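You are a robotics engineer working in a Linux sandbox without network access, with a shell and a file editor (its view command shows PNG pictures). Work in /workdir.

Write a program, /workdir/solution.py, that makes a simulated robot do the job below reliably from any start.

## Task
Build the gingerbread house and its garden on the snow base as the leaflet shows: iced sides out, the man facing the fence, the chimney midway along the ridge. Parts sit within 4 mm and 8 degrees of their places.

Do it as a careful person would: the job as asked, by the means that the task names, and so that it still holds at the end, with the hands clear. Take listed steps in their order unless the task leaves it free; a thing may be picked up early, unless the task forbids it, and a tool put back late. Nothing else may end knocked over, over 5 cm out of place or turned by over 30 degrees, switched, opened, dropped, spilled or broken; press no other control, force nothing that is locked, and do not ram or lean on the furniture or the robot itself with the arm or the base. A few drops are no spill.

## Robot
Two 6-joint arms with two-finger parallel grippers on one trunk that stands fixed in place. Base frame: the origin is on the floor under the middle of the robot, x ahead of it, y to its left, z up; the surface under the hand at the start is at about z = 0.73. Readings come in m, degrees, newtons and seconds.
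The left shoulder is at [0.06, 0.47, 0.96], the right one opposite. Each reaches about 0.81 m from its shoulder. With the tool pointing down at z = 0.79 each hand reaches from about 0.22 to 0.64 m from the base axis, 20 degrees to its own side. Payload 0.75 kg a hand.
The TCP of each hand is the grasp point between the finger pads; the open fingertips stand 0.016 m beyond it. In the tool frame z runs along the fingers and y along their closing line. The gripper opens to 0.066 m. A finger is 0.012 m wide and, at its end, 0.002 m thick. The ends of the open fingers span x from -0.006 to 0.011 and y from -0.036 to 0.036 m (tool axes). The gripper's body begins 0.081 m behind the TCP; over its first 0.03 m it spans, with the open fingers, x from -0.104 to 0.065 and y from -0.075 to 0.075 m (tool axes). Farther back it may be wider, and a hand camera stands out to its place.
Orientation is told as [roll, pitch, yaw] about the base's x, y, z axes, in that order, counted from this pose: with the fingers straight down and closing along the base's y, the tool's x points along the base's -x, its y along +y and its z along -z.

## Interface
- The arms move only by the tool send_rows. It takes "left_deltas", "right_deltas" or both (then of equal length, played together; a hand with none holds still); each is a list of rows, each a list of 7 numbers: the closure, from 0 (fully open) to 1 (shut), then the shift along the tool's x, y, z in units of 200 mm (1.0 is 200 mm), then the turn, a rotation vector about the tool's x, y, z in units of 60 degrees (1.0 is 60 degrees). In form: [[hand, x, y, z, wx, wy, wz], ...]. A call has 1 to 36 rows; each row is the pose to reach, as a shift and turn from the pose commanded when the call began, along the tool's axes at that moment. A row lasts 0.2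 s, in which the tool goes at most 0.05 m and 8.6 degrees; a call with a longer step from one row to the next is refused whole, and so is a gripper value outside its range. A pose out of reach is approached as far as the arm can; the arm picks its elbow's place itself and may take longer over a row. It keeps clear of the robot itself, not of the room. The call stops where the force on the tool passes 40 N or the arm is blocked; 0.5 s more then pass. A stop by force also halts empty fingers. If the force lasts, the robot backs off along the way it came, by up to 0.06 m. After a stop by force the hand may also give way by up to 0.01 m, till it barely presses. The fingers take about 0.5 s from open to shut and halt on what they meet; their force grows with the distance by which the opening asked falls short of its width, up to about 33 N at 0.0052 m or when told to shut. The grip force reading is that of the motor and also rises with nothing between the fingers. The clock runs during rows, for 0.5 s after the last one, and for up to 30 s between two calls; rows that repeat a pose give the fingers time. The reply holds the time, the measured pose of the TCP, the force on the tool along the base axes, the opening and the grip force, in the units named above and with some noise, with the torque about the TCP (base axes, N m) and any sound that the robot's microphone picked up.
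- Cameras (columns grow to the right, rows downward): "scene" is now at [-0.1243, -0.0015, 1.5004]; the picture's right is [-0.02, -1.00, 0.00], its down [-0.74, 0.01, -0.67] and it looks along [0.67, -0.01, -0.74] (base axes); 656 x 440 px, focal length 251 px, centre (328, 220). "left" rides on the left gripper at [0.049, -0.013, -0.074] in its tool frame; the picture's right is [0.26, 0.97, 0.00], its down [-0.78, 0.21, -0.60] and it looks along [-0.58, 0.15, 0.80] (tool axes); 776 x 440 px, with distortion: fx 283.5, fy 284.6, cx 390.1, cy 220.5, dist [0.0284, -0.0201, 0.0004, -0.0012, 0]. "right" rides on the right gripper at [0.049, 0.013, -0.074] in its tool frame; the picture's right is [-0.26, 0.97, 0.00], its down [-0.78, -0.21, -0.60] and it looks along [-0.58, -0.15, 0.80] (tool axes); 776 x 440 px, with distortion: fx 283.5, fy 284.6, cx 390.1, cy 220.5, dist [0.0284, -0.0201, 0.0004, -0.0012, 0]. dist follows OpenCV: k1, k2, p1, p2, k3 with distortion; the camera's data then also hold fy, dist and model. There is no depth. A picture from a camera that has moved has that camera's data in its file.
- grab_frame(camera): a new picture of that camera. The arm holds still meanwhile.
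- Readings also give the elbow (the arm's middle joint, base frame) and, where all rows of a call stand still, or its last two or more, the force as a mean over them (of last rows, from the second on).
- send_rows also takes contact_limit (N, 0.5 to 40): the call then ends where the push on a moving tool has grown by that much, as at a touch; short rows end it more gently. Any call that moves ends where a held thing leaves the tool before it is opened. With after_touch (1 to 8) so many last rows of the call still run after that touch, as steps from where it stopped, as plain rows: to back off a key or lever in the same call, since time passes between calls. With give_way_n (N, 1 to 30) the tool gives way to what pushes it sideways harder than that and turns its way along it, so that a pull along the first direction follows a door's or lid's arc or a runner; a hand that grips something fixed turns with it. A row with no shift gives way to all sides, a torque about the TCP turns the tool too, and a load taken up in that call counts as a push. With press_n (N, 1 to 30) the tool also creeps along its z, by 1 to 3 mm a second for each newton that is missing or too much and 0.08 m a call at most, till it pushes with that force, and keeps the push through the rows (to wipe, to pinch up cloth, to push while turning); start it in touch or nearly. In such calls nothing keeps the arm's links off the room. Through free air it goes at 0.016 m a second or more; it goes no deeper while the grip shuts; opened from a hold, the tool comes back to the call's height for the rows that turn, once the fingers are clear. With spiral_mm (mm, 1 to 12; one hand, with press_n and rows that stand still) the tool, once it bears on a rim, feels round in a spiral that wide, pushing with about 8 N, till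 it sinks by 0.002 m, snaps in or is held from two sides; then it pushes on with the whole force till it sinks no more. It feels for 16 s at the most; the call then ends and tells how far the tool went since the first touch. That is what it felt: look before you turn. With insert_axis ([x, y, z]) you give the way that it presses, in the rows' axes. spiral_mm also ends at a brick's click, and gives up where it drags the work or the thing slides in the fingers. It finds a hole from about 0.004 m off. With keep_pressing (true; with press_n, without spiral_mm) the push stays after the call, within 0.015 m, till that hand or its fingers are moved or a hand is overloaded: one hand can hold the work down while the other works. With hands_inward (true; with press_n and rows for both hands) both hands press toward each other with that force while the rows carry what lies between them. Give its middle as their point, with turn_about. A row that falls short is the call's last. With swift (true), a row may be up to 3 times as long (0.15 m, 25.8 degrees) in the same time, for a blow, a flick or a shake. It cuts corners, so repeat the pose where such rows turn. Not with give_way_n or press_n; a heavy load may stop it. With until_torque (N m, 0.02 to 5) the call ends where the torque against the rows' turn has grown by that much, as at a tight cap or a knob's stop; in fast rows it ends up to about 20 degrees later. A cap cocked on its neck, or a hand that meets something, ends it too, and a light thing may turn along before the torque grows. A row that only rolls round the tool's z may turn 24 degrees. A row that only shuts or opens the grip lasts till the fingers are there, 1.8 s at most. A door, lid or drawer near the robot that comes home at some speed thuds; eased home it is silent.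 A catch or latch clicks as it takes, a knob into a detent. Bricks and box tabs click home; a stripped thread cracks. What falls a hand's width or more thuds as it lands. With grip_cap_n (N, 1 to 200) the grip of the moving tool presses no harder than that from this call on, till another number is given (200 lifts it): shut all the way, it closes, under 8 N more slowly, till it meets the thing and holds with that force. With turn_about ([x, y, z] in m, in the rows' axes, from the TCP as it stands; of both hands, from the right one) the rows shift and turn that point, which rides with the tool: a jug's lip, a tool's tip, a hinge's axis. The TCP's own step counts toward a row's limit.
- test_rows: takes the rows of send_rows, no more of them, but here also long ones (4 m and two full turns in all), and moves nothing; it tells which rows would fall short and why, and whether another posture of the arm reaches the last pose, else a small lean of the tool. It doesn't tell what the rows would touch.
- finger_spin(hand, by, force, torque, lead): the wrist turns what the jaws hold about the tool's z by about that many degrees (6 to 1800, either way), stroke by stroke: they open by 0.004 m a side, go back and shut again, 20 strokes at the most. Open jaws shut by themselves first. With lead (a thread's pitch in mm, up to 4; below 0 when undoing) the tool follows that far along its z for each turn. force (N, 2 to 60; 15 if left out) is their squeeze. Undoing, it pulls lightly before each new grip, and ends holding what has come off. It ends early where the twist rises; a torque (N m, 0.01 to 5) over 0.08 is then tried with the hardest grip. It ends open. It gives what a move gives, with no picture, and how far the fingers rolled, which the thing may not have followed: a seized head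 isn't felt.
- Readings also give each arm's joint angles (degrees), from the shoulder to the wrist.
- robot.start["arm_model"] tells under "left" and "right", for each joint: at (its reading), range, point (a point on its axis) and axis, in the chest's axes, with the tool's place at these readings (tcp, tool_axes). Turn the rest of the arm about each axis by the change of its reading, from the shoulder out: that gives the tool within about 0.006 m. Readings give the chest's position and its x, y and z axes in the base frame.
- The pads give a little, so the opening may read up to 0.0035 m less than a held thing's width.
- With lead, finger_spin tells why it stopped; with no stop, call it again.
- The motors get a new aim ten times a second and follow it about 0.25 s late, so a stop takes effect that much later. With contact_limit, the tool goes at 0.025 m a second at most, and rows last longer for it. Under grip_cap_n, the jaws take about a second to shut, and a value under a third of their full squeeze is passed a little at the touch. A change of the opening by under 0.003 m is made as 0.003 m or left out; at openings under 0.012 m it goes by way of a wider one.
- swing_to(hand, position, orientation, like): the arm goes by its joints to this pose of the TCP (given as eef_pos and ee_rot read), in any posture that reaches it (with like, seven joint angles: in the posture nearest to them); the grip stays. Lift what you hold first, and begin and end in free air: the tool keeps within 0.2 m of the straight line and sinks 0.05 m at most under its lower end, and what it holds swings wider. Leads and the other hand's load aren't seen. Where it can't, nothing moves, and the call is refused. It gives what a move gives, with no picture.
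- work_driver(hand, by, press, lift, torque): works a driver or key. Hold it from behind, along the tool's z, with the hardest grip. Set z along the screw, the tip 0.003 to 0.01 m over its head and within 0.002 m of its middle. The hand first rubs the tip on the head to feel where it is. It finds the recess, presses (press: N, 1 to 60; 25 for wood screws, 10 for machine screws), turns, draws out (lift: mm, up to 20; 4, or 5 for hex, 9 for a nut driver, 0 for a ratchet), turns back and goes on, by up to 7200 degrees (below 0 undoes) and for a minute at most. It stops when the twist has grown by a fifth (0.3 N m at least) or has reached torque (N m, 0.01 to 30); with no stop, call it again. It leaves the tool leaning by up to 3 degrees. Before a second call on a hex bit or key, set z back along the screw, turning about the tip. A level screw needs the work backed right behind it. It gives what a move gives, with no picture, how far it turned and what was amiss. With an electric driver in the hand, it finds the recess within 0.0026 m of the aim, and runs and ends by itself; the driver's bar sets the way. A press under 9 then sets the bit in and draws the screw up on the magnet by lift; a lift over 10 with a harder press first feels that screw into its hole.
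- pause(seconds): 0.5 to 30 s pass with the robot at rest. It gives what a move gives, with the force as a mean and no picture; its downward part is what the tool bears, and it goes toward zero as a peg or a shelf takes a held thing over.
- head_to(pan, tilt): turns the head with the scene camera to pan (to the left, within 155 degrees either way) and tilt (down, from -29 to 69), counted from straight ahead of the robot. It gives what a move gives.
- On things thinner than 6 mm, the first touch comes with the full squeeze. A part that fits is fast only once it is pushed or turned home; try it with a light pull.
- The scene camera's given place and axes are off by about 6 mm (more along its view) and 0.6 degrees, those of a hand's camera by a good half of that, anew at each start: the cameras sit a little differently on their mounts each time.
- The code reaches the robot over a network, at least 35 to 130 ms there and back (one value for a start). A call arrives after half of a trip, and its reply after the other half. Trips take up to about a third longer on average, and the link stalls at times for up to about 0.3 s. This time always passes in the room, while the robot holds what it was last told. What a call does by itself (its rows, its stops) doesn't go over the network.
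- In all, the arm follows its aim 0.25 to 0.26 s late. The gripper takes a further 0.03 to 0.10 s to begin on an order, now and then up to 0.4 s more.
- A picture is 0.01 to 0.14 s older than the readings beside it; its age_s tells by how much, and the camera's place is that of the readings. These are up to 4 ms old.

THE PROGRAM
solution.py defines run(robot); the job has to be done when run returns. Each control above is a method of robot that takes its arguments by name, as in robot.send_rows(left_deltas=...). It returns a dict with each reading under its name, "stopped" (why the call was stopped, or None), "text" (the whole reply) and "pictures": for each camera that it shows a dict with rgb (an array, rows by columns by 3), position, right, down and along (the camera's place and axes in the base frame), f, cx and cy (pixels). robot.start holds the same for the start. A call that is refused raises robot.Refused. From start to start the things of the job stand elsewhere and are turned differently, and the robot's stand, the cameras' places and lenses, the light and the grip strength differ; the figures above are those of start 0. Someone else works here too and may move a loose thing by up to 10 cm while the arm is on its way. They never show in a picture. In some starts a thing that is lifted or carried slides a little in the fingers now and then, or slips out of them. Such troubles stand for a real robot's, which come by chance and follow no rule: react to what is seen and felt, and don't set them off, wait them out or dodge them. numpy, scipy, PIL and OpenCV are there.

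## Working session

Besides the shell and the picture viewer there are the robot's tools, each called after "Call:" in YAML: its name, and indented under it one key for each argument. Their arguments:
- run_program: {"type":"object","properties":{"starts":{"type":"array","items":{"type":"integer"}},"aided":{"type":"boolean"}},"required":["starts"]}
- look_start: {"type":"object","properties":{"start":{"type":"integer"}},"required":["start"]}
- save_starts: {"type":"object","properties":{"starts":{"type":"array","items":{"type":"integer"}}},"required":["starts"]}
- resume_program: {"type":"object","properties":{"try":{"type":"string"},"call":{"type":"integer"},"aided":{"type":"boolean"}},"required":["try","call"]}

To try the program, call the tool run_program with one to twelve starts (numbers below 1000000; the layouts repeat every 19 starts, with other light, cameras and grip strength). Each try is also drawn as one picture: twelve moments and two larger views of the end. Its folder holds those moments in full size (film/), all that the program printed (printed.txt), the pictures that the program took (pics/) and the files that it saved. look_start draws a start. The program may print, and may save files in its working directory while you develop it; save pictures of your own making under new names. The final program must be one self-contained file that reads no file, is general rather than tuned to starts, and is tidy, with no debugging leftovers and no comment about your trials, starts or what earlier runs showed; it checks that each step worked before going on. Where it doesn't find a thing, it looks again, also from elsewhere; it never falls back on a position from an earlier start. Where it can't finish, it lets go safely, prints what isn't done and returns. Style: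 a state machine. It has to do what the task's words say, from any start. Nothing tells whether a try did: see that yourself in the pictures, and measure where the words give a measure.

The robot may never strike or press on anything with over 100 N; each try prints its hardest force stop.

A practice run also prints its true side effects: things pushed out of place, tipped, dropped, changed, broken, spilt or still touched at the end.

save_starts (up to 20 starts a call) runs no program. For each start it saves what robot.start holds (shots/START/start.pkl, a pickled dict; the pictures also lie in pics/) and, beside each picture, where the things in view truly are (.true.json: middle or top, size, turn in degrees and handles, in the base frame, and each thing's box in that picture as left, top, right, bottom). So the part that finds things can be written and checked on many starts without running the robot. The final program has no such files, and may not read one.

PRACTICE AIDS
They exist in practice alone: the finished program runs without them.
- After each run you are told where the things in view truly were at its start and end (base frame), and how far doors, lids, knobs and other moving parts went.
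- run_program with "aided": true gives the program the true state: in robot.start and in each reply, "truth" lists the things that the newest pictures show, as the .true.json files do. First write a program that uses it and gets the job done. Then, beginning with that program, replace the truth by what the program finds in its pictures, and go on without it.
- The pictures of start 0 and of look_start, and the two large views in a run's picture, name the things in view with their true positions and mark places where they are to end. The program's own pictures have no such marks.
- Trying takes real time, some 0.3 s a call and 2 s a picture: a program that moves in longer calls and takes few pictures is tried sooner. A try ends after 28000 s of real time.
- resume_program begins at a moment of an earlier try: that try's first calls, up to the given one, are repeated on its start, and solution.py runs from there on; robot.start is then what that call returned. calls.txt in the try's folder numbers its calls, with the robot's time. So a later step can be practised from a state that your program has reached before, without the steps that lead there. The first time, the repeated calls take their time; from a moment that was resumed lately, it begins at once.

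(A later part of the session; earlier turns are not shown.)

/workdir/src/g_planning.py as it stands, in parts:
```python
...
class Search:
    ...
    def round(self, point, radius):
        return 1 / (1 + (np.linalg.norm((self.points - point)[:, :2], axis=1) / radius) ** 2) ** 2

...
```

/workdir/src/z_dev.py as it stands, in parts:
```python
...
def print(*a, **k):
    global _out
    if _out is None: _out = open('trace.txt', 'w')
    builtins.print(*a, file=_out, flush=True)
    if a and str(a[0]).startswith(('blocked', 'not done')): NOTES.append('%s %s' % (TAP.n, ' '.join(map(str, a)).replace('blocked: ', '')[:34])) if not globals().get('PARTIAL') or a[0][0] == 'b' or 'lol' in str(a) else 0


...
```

Call:
run_program:
  starts: [0,1,3,4,9,14]
  aided: true

```text
start 0: the program ran to its end; ended at 1415 s after 904 calls; force stops 0; side effects: none; picture: runs/034_start0/film.png
truly, at the start (base frame, m): snow base middle [0.443, 0.009, 0.746], turned 50.0 degrees; gingerbread side wall middle [0.357, 0.335, 0.776], turned -90.0 degrees; gingerbread side wall middle [0.409, 0.335, 0.776], turned -90.0 degrees; gingerbread front gable middle [0.617, 0.335, 0.797], turned -90.0 degrees; gingerbread back gable middle [0.565, 0.335, 0.797], turned -90.0 degrees; gingerbread roof panel middle [0.461, 0.335, 0.784], turned -90.0 degrees; gingerbread roof panel middle [0.513, 0.335, 0.784], turned -90.0 degrees; gingerbread chimney middle [0.567, -0.325, 0.773], turned -89.0 degrees; forked tree half middle [0.432, -0.235, 0.771], turned -90.0 degrees; pointed tree half middle [0.497, -0.235, 0.774], turned -90.0 degrees; forked tree half middle [0.432, -0.325, 0.771], turned -90.0 degrees; pointed tree half middle [0.497, -0.325, 0.774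], turned -90.0 degrees; gingerbread fence middle [0.367, -0.231, 0.76], turned -90.0 degrees; gingerbread fence middle [0.367, -0.329, 0.76], turned -90.0 degrees; gingerbread man middle [0.562, -0.223, 0.771], turned -90.0 degrees; red lollipop middle [0.603, -0.312, 0.754], turned -153.0 degrees
truly, at the end (base frame, m): snow base middle [0.433, -0.003, 0.746], turned -41.0 degrees; gingerbread side wall middle [0.423, 0.053, 0.782], turned -131.0 degrees; gingerbread side wall middle [0.49, -0.007, 0.782], turned 49.0 degrees; gingerbread front gable middle [0.43, -0.007, 0.813], turned -41.0 degrees; gingerbread back gable middle [0.483, 0.053, 0.813], turned 139.0 degrees; gingerbread roof panel middle [0.483, -0.001, 0.841], turned 49.0 degrees; gingerbread roof panel middle [0.429, 0.047, 0.841], turned -131.0 degrees; gingerbread chimney middle [0.456, 0.023, 0.89], turned -41.0 degrees; forked tree half middle [0.483, -0.101, 0.776], turned 139.0 degrees; pointed tree half middle [0.483, -0.101, 0.79], turned -131.0 degrees; forked tree half middle [0.33, 0.035, 0.776], turned -41.0 degrees; pointed tree half middle [0.33, 0.035, 0.79], turned -131.0 degrees; gingerbread fence middle [0.412, -0.111, 0.765], turned -41.0 degrees; gingerbread fence middle [0.328, -0.038, 0.765], turned -41.0 degrees; gingerbread man middle [0.372, -0.019, 0.777], turned -42.0 degrees; red lollipop middle [0.398, 0.12, 0.777], turned 12.0 degrees
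NOTES 538 left lolli j1 BAD; 571 left lolli j1 BAD; 609 hand lolli; 626 hand lolli; 667 right loll j1 BAD; 694 right loll j1 BAD; 723 right loll j1 BAD; 754 right loll j1 BAD; 788 right loll j1 BAD; 865 left fence j3
OFF [] calls 904 t 1415.2 real 2511 cpu 182

start 1: the program ran to its end; ended at 1211 s after 790 calls; force stops 0; side effects: house pop broken; picture: runs/034_start1/film.png
truly, at the start (base frame, m): snow base middle [0.52, 0.006, 0.746], turned -64.0 degrees; gingerbread side wall middle [0.407, 0.335, 0.776], turned -90.0 degrees; gingerbread side wall middle [0.459, 0.335, 0.776], turned -90.0 degrees; gingerbread front gable middle [0.667, 0.335, 0.797], turned -90.0 degrees; gingerbread back gable middle [0.615, 0.335, 0.797], turned -90.0 degrees; gingerbread roof panel middle [0.511, 0.335, 0.784], turned -90.0 degrees; gingerbread roof panel middle [0.563, 0.335, 0.784], turned -90.0 degrees; gingerbread chimney middle [0.617, -0.325, 0.773], turned -90.0 degrees; forked tree half middle [0.482, -0.235, 0.771], turned -90.0 degrees; pointed tree half middle [0.547, -0.235, 0.774], turned -90.0 degrees; forked tree half middle [0.482, -0.325, 0.771], turned -90.0 degrees; pointed tree half middle [0.547, -0.325, 0.774], turned -90.0 degrees; gingerbread fence middle [0.417, -0.231, 0.76], turned -90.0 degrees; gingerbread fence middle [0.417, -0.329, 0.76], turned -90.0 degrees; gingerbread man middle [0.612, -0.223, 0.771], turned -90.0 degrees; red lollipop middle [0.689, -0.209, 0.741], turned 91.0 degrees
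truly, at the end (base frame, m): snow base middle [0.456, -0.002, 0.746], turned -41.0 degrees; gingerbread side wall middle [0.446, 0.055, 0.782], turned -131.0 degrees; gingerbread side wall middle [0.514, -0.005, 0.782], turned 48.0 degrees; gingerbread front gable middle [0.453, -0.005, 0.813], turned -42.0 degrees; gingerbread back gable middle [0.506, 0.055, 0.813], turned 138.0 degrees; gingerbread roof panel middle [0.452, 0.049, 0.841], turned -132.0 degrees; gingerbread roof panel middle [0.506, 0.0, 0.841], turned 48.0 degrees; gingerbread chimney middle [0.479, 0.024, 0.89], turned -42.0 degrees; forked tree half middle [0.354, 0.036, 0.776], turned 139.0 degrees; pointed tree half middle [0.354, 0.036, 0.79], turned -131.0 degrees; forked tree half middle [0.507, -0.099, 0.776], turned 138.0 degrees; pointed tree half middle [0.507, -0.1, 0.79], turned -132.0 degrees; gingerbread fence middle [0.352, -0.036, 0.765], turned -41.0 degrees; gingerbread fence middle [0.435, -0.11, 0.765], turned -41.0 degrees; gingerbread man middle [0.395, -0.018, 0.777], turned -42.0 degrees; red lollipop middle [0.422, 0.121, 0.777], turned -133.0 degrees
NOTES 236 right roof j1 BAD; 236 pres roof; 497 hand lolli; 538 left lolli j1 BAD; 568 left lolli j1 BAD; 598 left lolli j1 BAD; 644 left lolli j1 BAD; 683 note lolli; 754 left fence j4; 789 not done: right lollipop
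OFF [] calls 790 t 1211.1 real 2207 cpu 185

start 3: the program ran to its end; ended at 1612 s after 1072 calls; force stops 0; side effects: house pop broken; picture: runs/034_start3/film.png
truly, at the start (base frame, m): snow base middle [0.546, 0.036, 0.746], turned 90.0 degrees; gingerbread side wall middle [0.409, 0.327, 0.776], turned -90.0 degrees; gingerbread side wall middle [0.461, 0.327, 0.776], turned -90.0 degrees; gingerbread front gable middle [0.669, 0.327, 0.797], turned -90.0 degrees; gingerbread back gable middle [0.617, 0.327, 0.797], turned -90.0 degrees; gingerbread roof panel middle [0.513, 0.327, 0.784], turned -90.0 degrees; gingerbread roof panel middle [0.565, 0.327, 0.784], turned -90.0 degrees; gingerbread chimney middle [0.617, -0.333, 0.773], turned -90.0 degrees; forked tree half middle [0.482, -0.243, 0.771], turned -90.0 degrees; pointed tree half middle [0.547, -0.243, 0.774], turned -90.0 degrees; forked tree half middle [0.482, -0.333, 0.771], turned -90.0 degrees; pointed tree half middle [0.547, -0.333, 0.774], turned -90.0 degrees; gingerbread fence middle [0.417, -0.239, 0.76], turned -90.0 degrees; gingerbread fence middle [0.417, -0.337, 0.76], turned -90.0 degrees; gingerbread man middle [0.612, -0.231, 0.771], turned -90.0 degrees; red lollipop middle [0.679, -0.323, 0.772], turned -90.0 degrees
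truly, at the end (base frame, m): snow base middle [0.461, 0.005, 0.746], turned -44.0 degrees; gingerbread side wall middle [0.453, 0.062, 0.782], turned -134.0 degrees; gingerbread side wall middle [0.518, -0.001, 0.782], turned 46.0 degrees; gingerbread front gable middle [0.458, 0.002, 0.813], turned -44.0 degrees; gingerbread back gable middle [0.514, 0.06, 0.813], turned 136.0 degrees; gingerbread roof panel middle [0.46, 0.057, 0.841], turned -134.0 degrees; gingerbread roof panel middle [0.512, 0.006, 0.841], turned 46.0 degrees; gingerbread chimney middle [0.487, 0.033, 0.89], turned -44.0 degrees; forked tree half middle [0.507, -0.095, 0.776], turned 136.0 degrees; pointed tree half middle [0.506, -0.095, 0.79], turned 46.0 degrees; forked tree half middle [0.36, 0.047, 0.776], turned -44.0 degrees; pointed tree half middle [0.36, 0.047, 0.79], turned -134.0 degrees; gingerbread fence middle [0.436, -0.103, 0.765], turned -43.0 degrees; gingerbread fence middle [0.355, -0.024, 0.765], turned -44.0 degrees; gingerbread man middle [0.399, -0.008, 0.777], turned -45.0 degrees; red lollipop middle [0.432, 0.129, 0.777], turned 118.0 degrees
NOTES 40 surv None; 374 surv None; 526 right fork j3; 689 left lolli j1 BAD; 720 left lolli j1 BAD; 749 left lolli j1 BAD; 783 left lolli j1 BAD; 811 left lolli j1 BAD; 852 hand lolli; 867 hand lolli; 909 right loll j1 BAD; 938 right loll j1 BAD; 975 right loll j1 BAD
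OFF [] calls 1072 t 1612.3 real 2849 cpu 212

start 4: the program ran to its end; ended at 1473 s after 862 calls; force stops 0; side effects: none; picture: runs/034_start4/film.png
truly, at the start (base frame, m): snow base middle [0.471, 0.028, 0.746], turned -131.0 degrees; gingerbread side wall middle [0.407, 0.335, 0.776], turned -90.0 degrees; gingerbread side wall middle [0.459, 0.335, 0.776], turned -90.0 degrees; gingerbread front gable middle [0.667, 0.335, 0.797], turned -90.0 degrees; gingerbread back gable middle [0.615, 0.335, 0.797], turned -90.0 degrees; gingerbread roof panel middle [0.511, 0.335, 0.784], turned -90.0 degrees; gingerbread roof panel middle [0.563, 0.335, 0.784], turned -90.0 degrees; gingerbread chimney middle [0.617, -0.325, 0.773], turned -90.0 degrees; forked tree half middle [0.482, -0.235, 0.771], turned -90.0 degrees; pointed tree half middle [0.547, -0.235, 0.774], turned -90.0 degrees; forked tree half middle [0.482, -0.325, 0.771], turned -90.0 degrees; pointed tree half middle [0.547, -0.325, 0.774], turned -90.0 degrees; gingerbread fence middle [0.417, -0.231, 0.76], turned -90.0 degrees; gingerbread fence middle [0.417, -0.329, 0.76], turned -90.0 degrees; gingerbread man middle [0.612, -0.223, 0.771], turned -90.0 degrees; red lollipop middle [0.679, -0.315, 0.772], turned -90.0 degrees
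truly, at the end (base frame, m): snow base middle [0.459, 0.006, 0.746], turned -41.0 degrees; gingerbread side wall middle [0.515, 0.004, 0.782], turned 49.0 degrees; gingerbread side wall middle [0.448, 0.063, 0.782], turned -131.0 degrees; gingerbread front gable middle [0.455, 0.003, 0.813], turned -41.0 degrees; gingerbread back gable middle [0.507, 0.064, 0.813], turned 139.0 degrees; gingerbread roof panel middle [0.454, 0.058, 0.841], turned -131.0 degrees; gingerbread roof panel middle [0.508, 0.009, 0.841], turned 49.0 degrees; gingerbread chimney middle [0.481, 0.033, 0.89], turned -41.0 degrees; forked tree half middle [0.417, -0.132, 0.753], turned 25.0 degrees; pointed tree half middle [0.354, 0.043, 0.79], turned 49.0 degrees; forked tree half middle [0.51, -0.09, 0.776], turned 139.0 degrees; pointed tree half middle [0.409, -0.12, 0.75], turned -138.0 degrees; gingerbread fence middle [0.439, -0.102, 0.765], turned -41.0 degrees; gingerbread fence middle [0.353, -0.029, 0.765], turned -41.0 degrees; gingerbread man middle [0.397, -0.009, 0.777], turned -42.0 degrees; red lollipop middle [0.422, 0.129, 0.777], turned 54.0 degrees
NOTES 253 right roof j1 BAD; 253 pres roof; 431 left point j1 BAD; 510 left point j1 BAD; 543 left point j1 BAD; 665 left lolli j1 BAD; 704 hand lolli; 719 hand lolli; 852 right fenc j3; 861 not done: right pointed tree half
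OFF [] calls 862 t 1473.2 real 2559 cpu 190

start 9: the program ran to its end; ended at 1516 s after 1122 calls; force stops 0; side effects: house pop broken; picture: runs/034_start9/film.png
truly, at the start (base frame, m): snow base middle [0.5, 0.067, 0.746], turned 6.0 degrees; gingerbread side wall middle [0.357, 0.335, 0.776], turned -90.0 degrees; gingerbread side wall middle [0.409, 0.335, 0.776], turned -90.0 degrees; gingerbread front gable middle [0.617, 0.335, 0.797], turned -90.0 degrees; gingerbread back gable middle [0.565, 0.335, 0.797], turned -90.0 degrees; gingerbread roof panel middle [0.461, 0.335, 0.784], turned -90.0 degrees; gingerbread roof panel middle [0.513, 0.335, 0.784], turned -90.0 degrees; gingerbread chimney middle [0.567, -0.325, 0.773], turned -90.0 degrees; forked tree half middle [0.432, -0.235, 0.771], turned -90.0 degrees; pointed tree half middle [0.497, -0.235, 0.774], turned -90.0 degrees; forked tree half middle [0.432, -0.325, 0.771], turned -90.0 degrees; pointed tree half middle [0.497, -0.325, 0.774], turned -90.0 degrees; gingerbread fence middle [0.367, -0.231, 0.76], turned -90.0 degrees; gingerbread fence middle [0.367, -0.329, 0.76], turned -90.0 degrees; gingerbread man middle [0.562, -0.223, 0.771], turned -90.0 degrees; red lollipop middle [0.649, -0.316, 0.759], turned 101.0 degrees
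truly, at the end (base frame, m): snow base middle [0.439, -0.002, 0.746], turned -41.0 degrees; gingerbread side wall middle [0.427, 0.054, 0.782], turned -130.0 degrees; gingerbread side wall middle [0.496, -0.005, 0.782], turned 50.0 degrees; gingerbread front gable middle [0.435, -0.006, 0.814], turned -40.0 degrees; gingerbread back gable middle [0.487, 0.055, 0.813], turned 139.0 degrees; gingerbread roof panel middle [0.434, 0.048, 0.841], turned -131.0 degrees; gingerbread roof panel middle [0.489, 0.001, 0.841], turned 49.0 degrees; gingerbread chimney middle [0.462, 0.025, 0.89], turned -41.0 degrees; forked tree half middle [0.336, 0.034, 0.776], turned 139.0 degrees; pointed tree half middle [0.336, 0.035, 0.79], turned -131.0 degrees; forked tree half middle [0.491, -0.098, 0.776], turned -39.0 degrees; pointed tree half middle [0.491, -0.098, 0.79], turned -131.0 degrees; gingerbread fence middle [0.335, -0.038, 0.765], turned -40.0 degrees; gingerbread fence middle [0.421, -0.11, 0.765], turned -41.0 degrees; gingerbread man middle [0.417, -0.03, 0.758], turned -110.0 degrees; red lollipop middle [0.403, 0.121, 0.777], turned -1.0 degrees
NOTES 556 hand lolli; 573 hand lolli; 617 right loll j1 BAD; 651 right loll j1 BAD; 681 right loll j1 BAD; 708 right loll j1 BAD; 736 right loll j1 BAD; 769 right loll j1 BAD; 802 right loll j1 BAD; 831 right loll j1 BAD; 868 right loll j1 BAD; 903 right loll j1 BAD; 942 right loll j1 BAD; 974 right loll j1 BAD; 1006 right loll j1 BAD; 1041 right loll j1 BAD; 1121 not done: man; 1121 not done: right lollipop
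OFF ['man'] calls 1122 t 1515.4 real 2762 cpu 198

start 14: the program ran to its end; ended at 1628 s after 1170 calls; force stops 0; side effects: none; picture: runs/034_start14/film.png
truly, at the start (base frame, m): snow base middle [0.464, 0.005, 0.746], turned 27.0 degrees; gingerbread side wall middle [0.357, 0.335, 0.776], turned -90.0 degrees; gingerbread side wall middle [0.409, 0.335, 0.776], turned -90.0 degrees; gingerbread front gable middle [0.617, 0.335, 0.797], turned -90.0 degrees; gingerbread back gable middle [0.565, 0.335, 0.797], turned -90.0 degrees; gingerbread roof panel middle [0.461, 0.335, 0.784], turned -90.0 degrees; gingerbread roof panel middle [0.513, 0.335, 0.784], turned -90.0 degrees; gingerbread chimney middle [0.567, -0.325, 0.773], turned -90.0 degrees; forked tree half middle [0.432, -0.235, 0.771], turned -90.0 degrees; pointed tree half middle [0.497, -0.235, 0.774], turned -90.0 degrees; forked tree half middle [0.432, -0.325, 0.771], turned -90.0 degrees; pointed tree half middle [0.497, -0.325, 0.774], turned -90.0 degrees; gingerbread fence middle [0.367, -0.231, 0.76], turned -90.0 degrees; gingerbread fence middle [0.367, -0.329, 0.76], turned -90.0 degrees; gingerbread man middle [0.562, -0.223, 0.771], turned -90.0 degrees; red lollipop middle [0.629, -0.25, 0.772], turned -90.0 degrees
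truly, at the end (base frame, m): snow base middle [0.431, -0.003, 0.746], turned -41.0 degrees; gingerbread side wall middle [0.487, -0.007, 0.782], turned 49.0 degrees; gingerbread side wall middle [0.42, 0.053, 0.782], turned -131.0 degrees; gingerbread front gable middle [0.427, -0.007, 0.813], turned -41.0 degrees; gingerbread back gable middle [0.48, 0.053, 0.813], turned 139.0 degrees; gingerbread roof panel middle [0.426, 0.047, 0.841], turned -131.0 degrees; gingerbread roof panel middle [0.48, -0.001, 0.841], turned 49.0 degrees; gingerbread chimney middle [0.454, 0.024, 0.89], turned -41.0 degrees; forked tree half middle [0.327, 0.035, 0.776], turned 139.0 degrees; pointed tree half middle [0.327, 0.034, 0.79], turned -131.0 degrees; forked tree half middle [0.481, -0.1, 0.776], turned 139.0 degrees; pointed tree half middle [0.48, -0.1, 0.79], turned -132.0 degrees; gingerbread fence middle [0.326, -0.038, 0.765], turned -41.0 degrees; gingerbread fence middle [0.41, -0.112, 0.765], turned -41.0 degrees; gingerbread man middle [0.37, -0.019, 0.777], turned -41.0 degrees; red lollipop middle [0.554, -0.021, 0.777], turned -165.0 degrees
NOTES 533 left lolli j1 BAD; 567 left lolli j1 BAD; 618 hand lolli; 635 hand lolli; 674 right loll j1 BAD; 705 right loll j1 BAD; 732 right loll j1 BAD; 761 right loll j1 BAD; 800 right loll j1 BAD; 836 right loll j1 BAD; 965 right loll j1 BAD; 994 right loll j1 BAD; 1024 right loll j1 BAD; 1061 right loll j1 BAD; 1092 right loll j1 BAD; 1128 right loll j1 BAD; 1160 right loll j1 BAD; 1169 not done: right lollipop
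OFF ['right loll'] calls 1170 t 1627.7 real 2936 cpu 219
```

```bash
cd /workdir; for s in 0 1 3 4 9 14; do echo "== $s"; grep -E "RESULT.*lolli|snug" runs/034_start$s/trace.txt | sed 's/  */ /g' | paste - - | cut -c1-230; done
```

```text
== 0
 snug ball [0.3 0.4 0.9] tip [0.2 0.8] hop [-0.1 -1.7 -0.9] y [-1. 0.1]	 RESULT left lollipop False jams 1 [3.9 6.5] [-0.6 -3.8 0.5] true [-0.7 -2.9 0.6 -0. 7. ]
 snug ball [0.1 0.2 1.7] tip [-0. -0.] hop [ 0. -0.8 0.1] y [-0. 1.]	 RESULT left lollipop False jams 1 [4.3 7.5] [ 0.7 -4.2 0.4] true [-0.1 -3.6 0.6 0. 8. ]
 snug ball [-0.4 0.3 1.3] tip [-0.3 0.6] hop [ 0.3 -0.5 -0.1] y [-0.3 1. ]	 RESULT left lollipop True jams 1 [0.7 0.5] [0.3 0.4 0.4] true [0.2 0.6 0.6 0. 0. ]
 snug ball [-0.2 -0.2 -0.1] tip [ 0. -0.1] hop [-0.1 -0. 0.2] y [-1. 0.]	 RESULT right lollipop False jams 1 [5.9 9.1] [-1.1 -5.8 0.1] true None
 snug ball [-0.4 -0.2 0.8] tip [-0.5 -0.7] hop [-0. 0.1 0.2] y [-1. 0.]	 RESULT right lollipop False jams 1 [ 6.5 10.6] [-3.4 -5.6 0.4] true None
 snug ball [ 0.2 -0.5 0.6] tip [-0.3 -0.4] hop [-0.8 -0.5 0.2] y [-0.9 -0.5]	 RESULT right lollipop False jams 1 [4.7 9.6] [-1.4 -4.3 -1.1] true None
 snug ball [-0.5 -0.3 1.2] tip [-0.5 -0.2] hop [0.6 0.2 0.4] y [-1. 0.]	 RESULT right lollipop False jams 1 [9.9 5.2] [-8.6 -4.9 -0.7] true None
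 snug ball [0.4 0.3 2.3] tip [0.1 0.4] hop [-0.2 -0.6 -0.9] y [-1. -0.]	 RESULT right lollipop False jams 1 [ 5. 10.2] [-4.5 -2.2 0.2] true None
 snug ball [-0.5 -0.2 1.2] tip [-0.6 -0.3] hop [ 0.9 0.1 -0. ] y [-0.9 -0.5]	 RESULT right lollipop True jams 1 [1.1 1.2] [-0.8 -0.4 0.6] true None
== 1
 snug ball [-0.1 0.6 2.7] tip [-0.3 -0.5] hop [-0. -2.4 0.2] y [0.7 0.7]	 RESULT left lollipop False jams 1 [4.1 6.4] [-1.8 3.6 0.5] true [-0.9 5. 0.6 -0. 7. ]
 snug ball [-0.2 0.4 0.1] tip [-0.2 0.3] hop [-0.1 -0. 0.1] y [0. 1.]	 RESULT left lollipop False jams 1 [3.2 5.9] [-3.1 0.5 0.6] true [-1.8 1.5 0.6 -0. 6. ]
 snug ball [ 0.1 -0.1 0.8] tip [-0.4 -0.1] hop [ 1. -0. 0.1] y [-0.3 1. ]	 RESULT left lollipop False jams 1 [4. 6.] [-0.2 -3.9 0.5] true [ 0. -2.2 0.6 -0. 7. ]
 snug ball [ 0.1 -0.1 2. ] tip [-0.8 -0.1] hop [-0.2 -0. 0.2] y [0.3 1. ]	 RESULT left lollipop False jams 1 [3.1 6. ] [-3.1 0.3 0.5] true [-2.6 0.8 0.6 0. 6. ]
 snug ball [ 0. -0.2 0.2] tip [ 0.1 -0.3] hop [ 0.2 0.1 -0.3] y [0. 1.]	 RESULT left lollipop True jams 1 [0.8 0.2] [ 0.5 -0.4 0.4] true [0.2 0.6 0.6 0. 0. ]
== 3
 snug ball [0.5 0.3 0.4] tip [0.8 0.8] hop [ 0.4 -0.3 -0.4] y [-1. 0.1]	 RESULT left lollipop False jams 1 [4.7 7.2] [0.1 4.7 0.2] true [ 0.4 2.6 0.6 -0. 7. ]
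 snug ball [-0.3 -0.2 0.5] tip [-0.1 -0.2] hop [-0.2 -0.2 -0.6] y [-0.3 1. ]	 RESULT left lollipop False jams 1 [3.2 5.9] [-2.9 1. 0.6] true [-1.8 0.5 0.6 0. 6. ]
 snug ball [-0.1 -0.2 -0.2] tip [ 0. -0.1] hop [ 1.5 0.2 -0. ] y [-0.3 1. ]	 RESULT left lollipop False jams 1 [3.3 6.2] [-2.9 -1.5 0.5] true [-2.5 -1.6 0.6 0. 6. ]
 snug ball [ 0.3 -0.5 0.3] tip [-0.3 -0.5] hop [-1.9 -0.1 -0.4] y [-0. 1.]	 RESULT left lollipop False jams 1 [3.7 6.5] [ 3.6 -0.9 0.3] true [ 3.8 -1. 0.6 -0. 7. ]
 snug ball [-0.3 -0.5 1.9] tip [-0.4 -0.5] hop [-0.2 -0.1 -0.5] y [-0. 1.]	 RESULT left lollipop False jams 1 [5. 8.6] [3.5 3.6 0.2] true [ 3.9 3.2 0.6 -0. 9. ]
 snug ball [0.3 0. 0.8] tip [0.6 0. ] hop [ 0.6 -0.3 0.2] y [0. 1.]	 RESULT left lollipop True jams 1 [0.7 0.4] [ 0.4 -0.4 0.4] true [ 0.3 -0.2 0.6 -0. 0. ]
 snug ball [ 0. -0.4 1.6] tip [-0.1 -0.1] hop [0.8 0.4 0.3] y [-1. -0.]	 RESULT right lollipop False jams 1 [4. 7.9] [-1.1 -3.5 -1.6] true [-1.5 -6.1 0.6 0. 12. ]
 snug ball [-0.1 0.1 0.4] tip [0.1 0.1] hop [0.9 0.5 0.4] y [-1. 0.]	 RESULT right lollipop False jams 1 [ 6.5 10.4] [-1.1 -6.4 0.5] true None
 snug ball [-0.1 -0.4 1.3] tip [ 1.4 -0.4] hop [ 0.1 -0.6 -0.8] y [-1. -0.]	 RESULT right lollipop False jams 1 [ 7.1 11.8] [-5.2 -4.9 0.5] true None
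 snug ball [0.1 0.5 1.7] tip [1.1 0.9] hop [ 0.3 -0.2 -0.6] y [-0.9 -0.5]	 RESULT right lollipop True jams 1 [0.6 1.8] [-0.2 0.4 0.4] true None
== 4
 snug ball [-0.4 0.4 0.6] tip [-0.4 0.1] hop [1.2 0.1 0.1] y [-1. 0.1]	 RESULT left lollipop False jams 1 [4.9 8.9] [-1.3 -4.7 0.4] true [-0.8 -4.3 0.6 0. 9. ]
 snug ball [-0.1 -0.4 0.8] tip [-0.4 -0.5] hop [ 0.4 0. -0.9] y [0.3 1. ]	 RESULT left lollipop True jams 1 [1.2 1.6] [ 0. -1.2 0.3] true [ 0.1 -0.8 0.6 -0. 2. ]
 snug ball [-0.3 0.1 1. ] tip [-0.5 0. ] hop [ 0. -0.5 -0.4] y [-1. -0.1]	 RESULT right lollipop True jams 1 [0.7 0.6] [-0.2 0.2 0.7] true [ 0.4 0.4 0.6 -0. 1. ]
== 9
 snug ball [-0.1 0.4 2.3] tip [-0.4 1.1] hop [-1.3 0.7 0.8] y [-1. -0.1]	 RESULT left lollipop True jams 1 [0.4 0.5] [0.2 0.2 0.2] true [-0.6 -1.4 0.6 0. 1. ]
 snug ball [-0.3 -0.5 -0.8] tip [ 0. -0.9] hop [0.8 0.6 0.5] y [-1. 0.]	 RESULT right lollipop False jams 1 [ 5.7 10.2] [-4. -4. 0.2] true None
 snug ball [-0.5 -0. 1. ] tip [ 0.5 -0.1] hop [0.3 0.7 0. ] y [-0.9 -0.5]	 RESULT right lollipop False jams 1 [ 6.3 10.7] [-4.4 4.5 0.3] true None
 snug ball [-0.2 0.3 1.4] tip [-0.2 0.4] hop [ 0.2 -0.5 -1.5] y [-0.9 -0.5]	 RESULT right lollipop False jams 1 [ 6.2 10.5] [-4.4 4.4 0.3] true None
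 snug ball [-0.3 -0.3 1.2] tip [ 0. -0.7] hop [ 0.2 -0.3 -0.5] y [-0.9 -0.5]	 RESULT right lollipop False jams 1 [ 6.2 10.7] [-4.3 4.5 0.3] true None
 snug ball [-0.3 0.1 1.8] tip [-0.4 0. ] hop [0.7 0.3 0.5] y [-0.9 -0.5]	 RESULT right lollipop False jams 1 [ 6.2 10.4] [-4.3 4.5 0.3] true None
 snug ball [-0.1 0.2 2.4] tip [-0.1 0.6] hop [ 0.3 -0.5 -1.6] y [-0.9 -0.5]	 RESULT right lollipop False jams 1 [3.8 6.7] [-1.6 -3.5 -0. ] true None
 snug ball [0.1 0.1 0.9] tip [ 0. -0.4] hop [ 0.7 -0.1 -0.3] y [-1. -0.]	 RESULT right lollipop False jams 1 [ 5.9 10.1] [-3.4 4.8 0.2] true None
 snug ball [0.1 0.3 1. ] tip [-0. 0.1] hop [ 0.2 -0.1 -0.1] y [-0.9 -0.5]	 RESULT right lollipop False jams 1 [ 6.3 10.8] [-4.3 4.6 0.3] true None
 snug ball [-1. 0.7 0.8] tip [-0.3 0.7] hop [ 1. -0.9 -1.1] y [-0.9 -0.5]	 RESULT right lollipop False jams 1 [ 6.2 10.3] [-4. 4.7 0.3] true None
 snug ball [0.3 0.2 0.1] tip [0.4 0. ] hop [-0.3 -0.7 0. ] y [-0.9 -0.5]	 RESULT right lollipop False jams 1 [5.5 9.3] [-4.1 3.6 0.2] true None
 snug ball [-0.6 0.2 1. ] tip [ 0.7 -0.2] hop [ 1.8 -1. -1.6] y [-0.9 -0.5]	 RESULT right lollipop False jams 1 [5.4 9.2] [-3.8 3.7 0.4] true None
 snug ball [0.1 0.1 1.4] tip [0.9 0.1] hop [ 1.2 0.5 -0.3] y [-0.9 -0.5]	 RESULT right lollipop False jams 1 [4.8 8.2] [-4.5 1.5 -0. ] true None
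 snug ball [0.1 0.4 2.6] tip [0.1 0.8] hop [-0. 0.3 0.4] y [-0.9 -0.5]	 RESULT right lollipop False jams 1 [4.5 8.2] [-4.5 0.7 0.1] true None
 snug ball [-0.6 -0.1 0.3] tip [ 0.3 -0.2] hop [ 0.1 -1.6 -3. ] y [-0.9 -0.5]	 RESULT right lollipop False jams 1 [5. 8.7] [-4.8 1.5 0.2] true None
== 14
 snug ball [-0.1 0.4 2.3] tip [0.1 0.6] hop [0. 0.2 0.3] y [-1. 0.1]	 RESULT left lollipop False jams 1 [4.5 7.2] [1.1 4.3 0.4] true None
 snug ball [-0.4 0. 1.1] tip [-1.3 -0.2] hop [ 0.2 -0.1 0.3] y [-0. 1.]	 RESULT left lollipop False jams 1 [3.5 6.4] [ 3.4 -0.8 0.4] true None
 snug ball [-0.6 0. 1. ] tip [-1.5 0.1] hop [ 1.2 -0.5 0.4] y [-0. 1.]	 RESULT left lollipop True jams 1 [0.6 0.2] [-0.3 -0.3 0.5] true [0.2 0.6 0.6 0. 0. ]
 snug ball [ 0. -0.1 1.7] tip [-0.1 -0. ] hop [-0.1 -0.9 -3.3] y [-1. -0.]	 RESULT right lollipop False jams 1 [ 6.9 11.6] [-3.8 5.8 0.1] true [-2.8 5.6 0.6 0. 12. ]
 snug ball [-0.1 0.2 1.2] tip [ 0.6 -0.4] hop [ 0. -0.2 -0. ] y [-0.9 -0.5]	 RESULT right lollipop False jams 1 [4.1 7.7] [0.2 4. 0.7] true [0.6 3.2 0.6 0. 8. ]
 snug ball [ 0. -0.5 1.1] tip [-0. -0.6] hop [-0.1 0.2 -0.3] y [-0.9 -0.5]	 RESULT right lollipop False jams 1 [ 6.8 11.5] [-4.5 5.1 0. ] true [-4.3 4.3 0.6 0. 12. ]
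 snug ball [-0.5 -0.2 2.1] tip [-0.8 0.2] hop [ 1.8 0.6 -1.1] y [-0.9 -0.5]	 RESULT right lollipop False jams 1 [4.6 9.6] [-1.3 4.3 0.7] true [-1.5 4.1 0.6 0. 10. ]
 snug ball [0.2 0.5 1.2] tip [0.4 0.3] hop [-0.3 -0. 0.1] y [-0.9 -0.5]	 RESULT right lollipop False jams 1 [5.1 8.8] [-3.8 3.4 0.5] true [-4.4 2.9 0.6 0. 9. ]
 snug ball [-1.1 0.5 0.9] tip [ 1.1 -0.1] hop [-0.1 -0.3 0.1] y [-0.8 -0.5]	 RESULT right lollipop False jams 1 [5. 9.] [-3.6 3.4 0.6] true [-3.6 3.5 0.6 0. 10. ]
 snug ball [-0. 0.1 1.9] tip [0.3 0. ] hop [1.9 1.2 0.2] y [-0.9 -0.5]	 RESULT right lollipop True jams 1 [1. 1.7] [-0.2 0.4 0.9] true [-1. 0.5 0.6 0. 1. ]
 snug ball [-0.1 -0.2 -0.2] tip [0.5 3.2] hop [-0.2 0.2 0.5] y [-1. 0.]	 RESULT right lollipop False jams 1 [4.9 8.9] [-2.8 -3.9 0.4] true [-3.5 -4.3 0.6 -0. 9. ]
 snug ball [-0.2 0.1 0.4] tip [-0.6 0.2] hop [ 0.1 0.6 -0.6] y [-0.9 -0.5]	 RESULT right lollipop False jams 1 [4.5 8.5] [-2.1 -3.9 0.5] true [-2. -4.4 0.6 0. 9. ]
 snug ball [ 0.1 -0.1 -0. ] tip [-0.2 1.6] hop [-0.4 0.1 -0.2] y [-0.9 -0.5]	 RESULT right lollipop False jams 1 [4. 7.4] [-0.4 -4. 0.5] true [-0.6 -4.5 0.6 0. 8. ]
 snug ball [ 0. -0.4 2.2] tip [-0.4 -0.5] hop [-0. 0.5 0.4] y [-1. -0.]	 RESULT right lollipop False jams 1 [ 5.7 10.5] [ 3.2 -4.7 0.3] true [ 2.2 -4.7 0.6 0. 11. ]
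 snug ball [-0.3 0.2 1.4] tip [-0.7 0.7] hop [-0.6 0.2 0.3] y [-0.9 -0.5]	 RESULT right lollipop False jams 1 [4.2 7.4] [-0.5 4.1 0.8] true [-0.8 3.3 0.6 0. 8. ]
 snug ball [-0.7 -0.3 1. ] tip [ 0.9 -0.1] hop [ 1.4 -0.8 -1.3] y [-0.9 -0.5]	 RESULT right lollipop False jams 1 [4.1 7.6] [-3.8 1.5 0.8] true [-4.5 1.4 0.6 0. 8. ]
 snug ball [-0.3 0.4 1.1] tip [0.2 2.2] hop [0.1 0.6 0.4] y [-1. -0.]	 RESULT right lollipop False jams 1 [3.7 6.7] [-3. -2. 0.4] true [-3.4 -2.9 0.6 0. 7. ]
```

```bash
cd /workdir && ls runs/034_start1; for s in 1 3 9; do grep -il "broken\|broke" runs/034_start$s/* 2>/dev/null; done; python3 - <<'EOF'
import pickle
for s in (1,3,9):
    L=pickle.load(open(f'/workdir/runs/034_start{s}/log.pkl','rb'))
    keys=set()
    for n,(name,kw,r) in enumerate(L['calls'],1):
        for t in r.get('truth') or []:
            if 'lolli' in t['name']: keys|=set(t)
        tx=r.get('text','')
        if any(w in tx for w in ('crack','snap','broke','heard')): print(s,n,[l for l in tx.split('\n') if any(w in l for w in ('crack','snap','broke','heard'))])
    print(s,keys)
EOF
```

```text
calls.txt
film
film.png
log.pkl
pics
printed.txt
solution.py
trace.txt
1 {'size', 'centre', 'foot_top_z', 'name', 'yaw', 'tilt'}
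3 {'size', 'centre', 'foot_top_z', 'name', 'yaw', 'tilt'}
9 {'size', 'centre', 'foot_top_z', 'name', 'yaw', 'tilt'}
```

```bash
cd /workdir && cat tr.py; grep -n "GRIP \[.*lolli" -A0 runs/034_start1/trace.txt | cut -c1-60; sed -n '/CHOOSE.*call 66/,/FINAL/p' runs/034_start1/trace.txt | grep -v "^      [a-z ]* ok" | head -50 | cut -c1-200
```

```text
import sys,re
# tr.py run first last [nobase]
run,a,b=sys.argv[1],int(sys.argv[2]),int(sys.argv[3]); n=0
for l in open(f'runs/{run}/trace.txt'):
    m=re.search(r'call (\d+)|#(\d+)',l)
    if m: n=int(m.group(1) or m.group(2))
    if a<=n<=b and not ('nobase' in sys.argv and re.search(r'#\d+\w (base|plate rack|garden rack) ok',l)):
        print(re.sub(r' t=.*','',re.sub(r' +',' ',l.rstrip())).replace('[ ','[').replace('-0. ','0 ').replace('. ',' ')[:170])
591:GRIP [left lollipop] call 490 t=777 real=1407 cpu=109
--
600:GRIP [left lollipop] call 505 t=803 real=1457 cpu=113
--
639:GRIP [left lollipop] call 542 t=851 real=1550 cpu=120
--
677:GRIP [left lollipop] call 572 t=882 real=1611 cpu=125
--
716:GRIP [left lollipop] call 604 t=919 real=1680 cpu=131
--
764:GRIP [left lollipop] call 649 t=971 real=1788 cpu=140
--
802:GRIP [right lollipop] call 677 t=1004 real=1852 cpu=145
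```

```bash
cd /workdir && cat > tmp/t.py <<'EOF'
import pickle,numpy as np
for s in (0,1,3,4,9,14):
    L=pickle.load(open(f'/workdir/runs/034_start{s}/log.pkl','rb'))
    st=L['states']; out=[]
    for k,(name,spot,n) in enumerate(st[:-1]):
        if name=='grip' and 'lolli' in spot:
            m=st[k+1][2]; cs=L['calls'][n:m]
            g=next((i for i,c in enumerate(cs) if 'grip_cap_n' in c[1]),None)
            h=[x for x in cs[g][1] if x.endswith('deltas')][0][:-7]
            F=[np.array(c[2][h+'_contact_force']) for c in cs if h+'_contact_force' in c[2]]
            r=cs[g][2]
            out.append('%d%s o%.1f f%.0f F%.0f'%(n+g+1,h[0],r[h+'_opening']*1000,r[h+'_gripper_force'],max(np.linalg.norm(f) for f in F)))
    print(s,' | '.join(out))
EOF
python3 tmp/t.py
```

```text
0 515r o21.0 f10 F6 | 547l o20.1 f10 F5 | 578l o20.1 f9 F5 | 607r o20.4 f10 F8 | 622l o2.7 f32 F5 | 639r o20.1 f10 F6 | 674r o20.1 f9 F8 | 701r o18.9 f10 F7 | 731r o18.6 f10 F9 | 762r o18.0 f10 F10 | 796r o18.9 f10 F6
1 495r o20.0 f10 F11 | 508l o21.6 f10 F2 | 545l o20.3 f9 F5 | 575l o20.8 f10 F4 | 608l o20.0 f10 F7 | 653l o20.8 f10 F4 | 682r o1.6 f33 F9
3 661r o20.1 f10 F6 | 698l o20.7 f10 F4 | 729l o20.1 f10 F5 | 757l o20.2 f10 F4 | 790l o20.4 f9 F5 | 818l o20.7 f9 F5 | 850r o3.1 f10 F9 | 863l o2.4 f33 F4 | 879r o20.4 f10 F4 | 916r o19.7 f10 F8 | 946r o17.2 f10 F9 | 984r o17.2 f10 F8
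4 638r o20.7 f10 F8 | 673l o20.3 f10 F5 | 702r o20.3 f9 F9 | 715l o2.1 f10 F3 | 731r o20.7 f9 F6
9 514r o20.7 f10 F9 | 554r o21.3 f11 F9 | 569l o3.0 f7 F8 | 586r o18.9 f9 F7 | 626r o19.8 f10 F9 | 659r o20.1 f11 F8 | 688r o19.8 f10 F6 | 716r o20.1 f10 F8 | 745r o20.1 f10 F11 | 777r o20.1 f10 F8 | 809r o19.8 f10 F8 | 839r o19.8 f10 F7 | 878r o20.1 f10 F8 | 911r o20.1 f10 F10 | 949r o19.2 f10 F7 | 982r o18.9 f10 F6 | 1015r o18.9 f10 F6
14 509r o20.4 f10 F5 | 543l o20.7 f9 F3 | 577l o20.2 f9 F3 | 616r o20.4 f9 F7 | 631l o3.0 f7 F6 | 647r o20.8 f10 F3 | 682r o20.2 f10 F6 | 712r o20.7 f10 F8 | 740r o20.8 f10 F9 | 769r o20.3 f9 F7 | 809r o20.0 f9 F9 | 844r o19.9 f10 F8 | 940r o19.4 f10 F11 | 972r o20.0 f10 F7 | 1004r o20.0 f10 F8 | 1032r o20.0 f9 F7 | 1071r o20.4 f10 F7 | 1099r o20.7 f9 F7 | 1136r o19.9 f10 F10
```

```bash
cd /workdir && cat > tmp/t.py <<'EOF'
import pickle,numpy as np
for s in (0,1,3,4,9,14):
    L=pickle.load(open(f'/workdir/runs/034_start{s}/log.pkl','rb'))
    st=L['states']; out=[]; last=None
    for n,c in enumerate(L['calls'],1):
        name,spot,_=[x for x in st if x[2]<n][-1]
        for h in ('left','right'):
            if h+'_contact_force' in c[2] and h+'_deltas' in c[1]:
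                F=np.array(c[2][h+'_contact_force'])
                if np.linalg.norm(F)>11.5 and 'lol' in str(spot): out.append('%d%s %s %s'%(n,h[0],name[:5],np.round(F).astype(int).tolist()))
        for t in c[2].get('truth') or []:
            if t['name']=='gingerbread man':
                k=round(t['tilt']/15)
                if k!=last and n>480: out.append('<man %d tilt %d>'%(n,t['tilt']))
                last=k
    print(s,' | '.join(out)[:1500])
EOF
python3 tmp/t.py
```

```text
0 
1 628l align [-2, 2, 13]
3 
4 
9 <man 611 tilt 90>
14 
```

View /workdir/runs/034_start9/film.png

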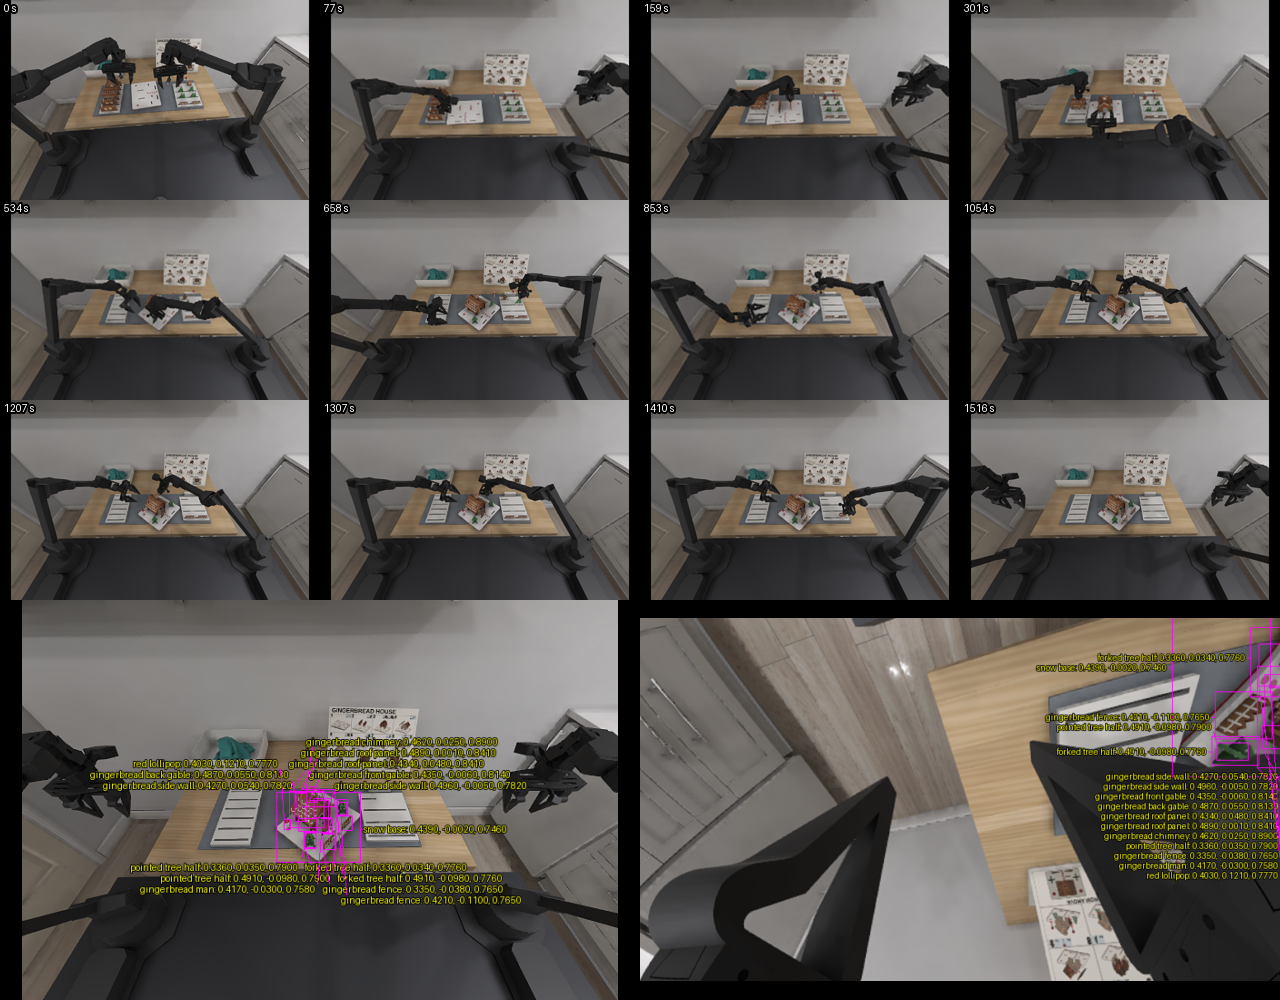

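```bash
cd /workdir && python3 tr.py 034_start9 584 618 | cut -c1-150; python3 - <<'EOF'
import pickle,numpy as np
L=pickle.load(open('/workdir/runs/034_start9/log.pkl','rb'))
for n,c in enumerate(L['calls'],1):
    if 478<n<620:
        t=[t for t in c[2].get('truth') or [] if t['name']=='gingerbread man']
        if t and (n>585 or n%8==0): print(n,c[0],c[1].get('camera'),t[0]['centre'],t[0]['yaw'],t[0]['tilt'])
EOF
```

```text
 lollipop ok | #589r e1 q0.38 s27 z0.3 d0.3/1.2 | #590l e17 q0.67 s42 z0.9 d0.7/1.5
 held [-1.6 -0.1 0.3 0.9 -1.1 -0.2] 18.9
STEER [right lollipop] call 590
BRING [right lollipop] call 590
POST [right lollipop] call 592
 base ok | #594l e52 q0.91 s115 z1.7 d1.2/0.5 | #595r e38 q0.95 s45 z1.0 d1.3/0.2
 lollipop ok | #594l e-0 q0.34 s3 z0.6 d0.2/0.2 | #595r e27 q0.81 s36 z0.7 d0.5/0.1
 lollipop ok | #594l e-3 q0.00 s4 z0.2 d0.4/0.2 | #595r e26 q0.87 s35 z0.2 d0.6/0.1
 held [-0.2 0.6 -2.2 1.3 -0.4 0 ] 18.9
ALIGN [right lollipop] call 595
 base ok | #597l e51 q0.88 s116 z1.1 d0.2/0.1 | #598r e39 q0.94 s45 z0.3 d0.2/0.1
 lollipop ok | #597l e-3 q0.00 s4 z0.0 d0.4/0.6 | #598r e31 q0.87 s35 z0.4 d0.3/0.6
 seat #599 [-0.4 -0.5 13.1 -0.4 0 -0.1] [-0.7, -1.1, 1.1]
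 nudge #604 5 [-1.1 1.2] [-0.2 0.6]
 seat #607 [-0.4 0.3 6.2 -0.4 0.3 -0.2] [-1.3, -1.9, 0.8]
 held [-0.4 0.6 -2.2 1.4 -1 0.2] 18.9
INSERT [right lollipop] call 607
 seat #607 [-0.4 0.3 6.2 -0.4 0.3 -0.2] [-1.3, -1.9, 0.8]
 seat #608 [1.4 1.2 -2.8 0 -0.1 -0.1] [2.4, 3.4, 5.4]
 base ok | #609l e51 q0.89 s118 z1.0 d0.3/0.1 | #610r e41 q0.94 s51 z0.7 d0.4/0.1
 lollipop ok | #609l e-1 q0.03 s2 z0.0 d0.2/0.3 | #610r e28 q0.86 s31 z0.6 d0.1/0.3
 seat #610 [2 1.2 -3 -0.1 -0.4 -0.3]
 held [-0.3 0.6 -2.2 1.2 -0.8 0.1] 18.9
BALANCE [right lollipop] call 610
 nudge #613 3 [1.8 -1.1] [-0.2 0.5]
RELEASE [right lollipop] call 613
 snug ball [-0.3 -0.5 -0.8] tip [0 -0.9] hop [0.8 0.6 0.5] y [-1 0.]
INSPECT [right lollipop] call 615
 base ok | #616l e52 q0.88 s119 z1.9 d0.7/0.1 | #617r e29 q0.87 s35 z0.8 d0.6/0.1
 lollipop ok | #617r e12 q0.73 s26 z2.0 d5.6/10.2
 RESULT right lollipop False jams 1 [5.7 10.2] [-4 -4 0.2] true None
CHOOSE [right lollipop] call 617
 grasp right [-0.9 -3.5 10 -88.3 115 32.1] 1.3 final [555.9 -20.3 774.1]
APPROACH [right lollipop] call 617
480 send_rows None [0.377, -0.02, 0.777] -41.0 6
488 send_rows None [0.379, -0.019, 0.777] -41.0 0
496 grab_frame right [0.379, -0.019, 0.777] -41.0 0
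504 grab_frame right [0.379, -0.019, 0.777] -41.0 0
512 send_rows None [0.379, -0.019, 0.777] -41.0 0
520 send_rows None [0.379, -0.019, 0.777] -41.0 0
528 send_rows None [0.379, -0.019, 0.777] -41.0 0
536 send_rows None [0.379, -0.019, 0.777] -41.0 0
544 grab_frame left [0.379, -0.019, 0.777] -41.0 0
552 send_rows None [0.379, -0.019, 0.777] -41.0 0
560 grab_frame left [0.379, -0.019, 0.777] -41.0 0
568 send_rows None [0.379, -0.019, 0.777] -41.0 0
576 send_rows None [0.379, -0.019, 0.777] -41.0 0
584 send_rows None [0.379, -0.019, 0.777] -41.0 0
586 send_rows None [0.379, -0.019, 0.777] -41.0 0
587 send_rows None [0.379, -0.019, 0.777] -41.0 0
588 send_rows None [0.379, -0.019, 0.777] -41.0 0
589 grab_frame right [0.379, -0.019, 0.777] -41.0 0
590 grab_frame left [0.379, -0.019, 0.777] -41.0 0
591 grab_frame scene [0.379, -0.019, 0.777] -41.0 0
592 send_rows None [0.379, -0.019, 0.777] -41.0 0
593 send_rows None [0.379, -0.019, 0.777] -41.0 0
594 grab_frame left [0.379, -0.019, 0.777] -41.0 0
595 grab_frame right [0.379, -0.019, 0.777] -41.0 0
596 send_rows None [0.379, -0.019, 0.777] -41.0 0
597 grab_frame left [0.379, -0.019, 0.777] -41.0 0
598 grab_frame right [0.379, -0.019, 0.777] -41.0 0
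599 send_rows None [0.379, -0.019, 0.777] -41.0 0
600 send_rows None [0.379, -0.019, 0.777] -41.0 0
601 send_rows None [0.379, -0.019, 0.777] -41.0 0
602 send_rows None [0.379, -0.019, 0.777] -41.0 0
603 send_rows None [0.379, -0.019, 0.777] -41.0 0
604 send_rows None [0.379, -0.019, 0.777] -41.0 0
605 send_rows None [0.379, -0.019, 0.777] -41.0 0
606 send_rows None [0.379, -0.019, 0.777] -41.0 0
607 send_rows None [0.379, -0.019, 0.777] -41.0 0
608 send_rows None [0.379, -0.019, 0.777] -41.0 0
609 grab_frame left [0.379, -0.019, 0.777] -41.0 0
610 grab_frame right [0.379, -0.019, 0.777] -41.0 0
611 send_rows None [0.417, -0.03, 0.758] -110.0 90
612 send_rows None [0.417, -0.03, 0.758] -110.0 90
613 send_rows None [0.417, -0.03, 0.758] -110.0 90
614 send_rows None [0.417, -0.03, 0.758] -110.0 90
615 send_rows None [0.417, -0.03, 0.758] -110.0 90
616 grab_frame left [0.417, -0.03, 0.758] -110.0 90
617 grab_frame right [0.417, -0.03, 0.758] -110.0 90
618 send_rows None [0.417, -0.03, 0.758] -110.0 90
619 grab_frame right [0.417, -0.03, 0.758] -110.0 90
```

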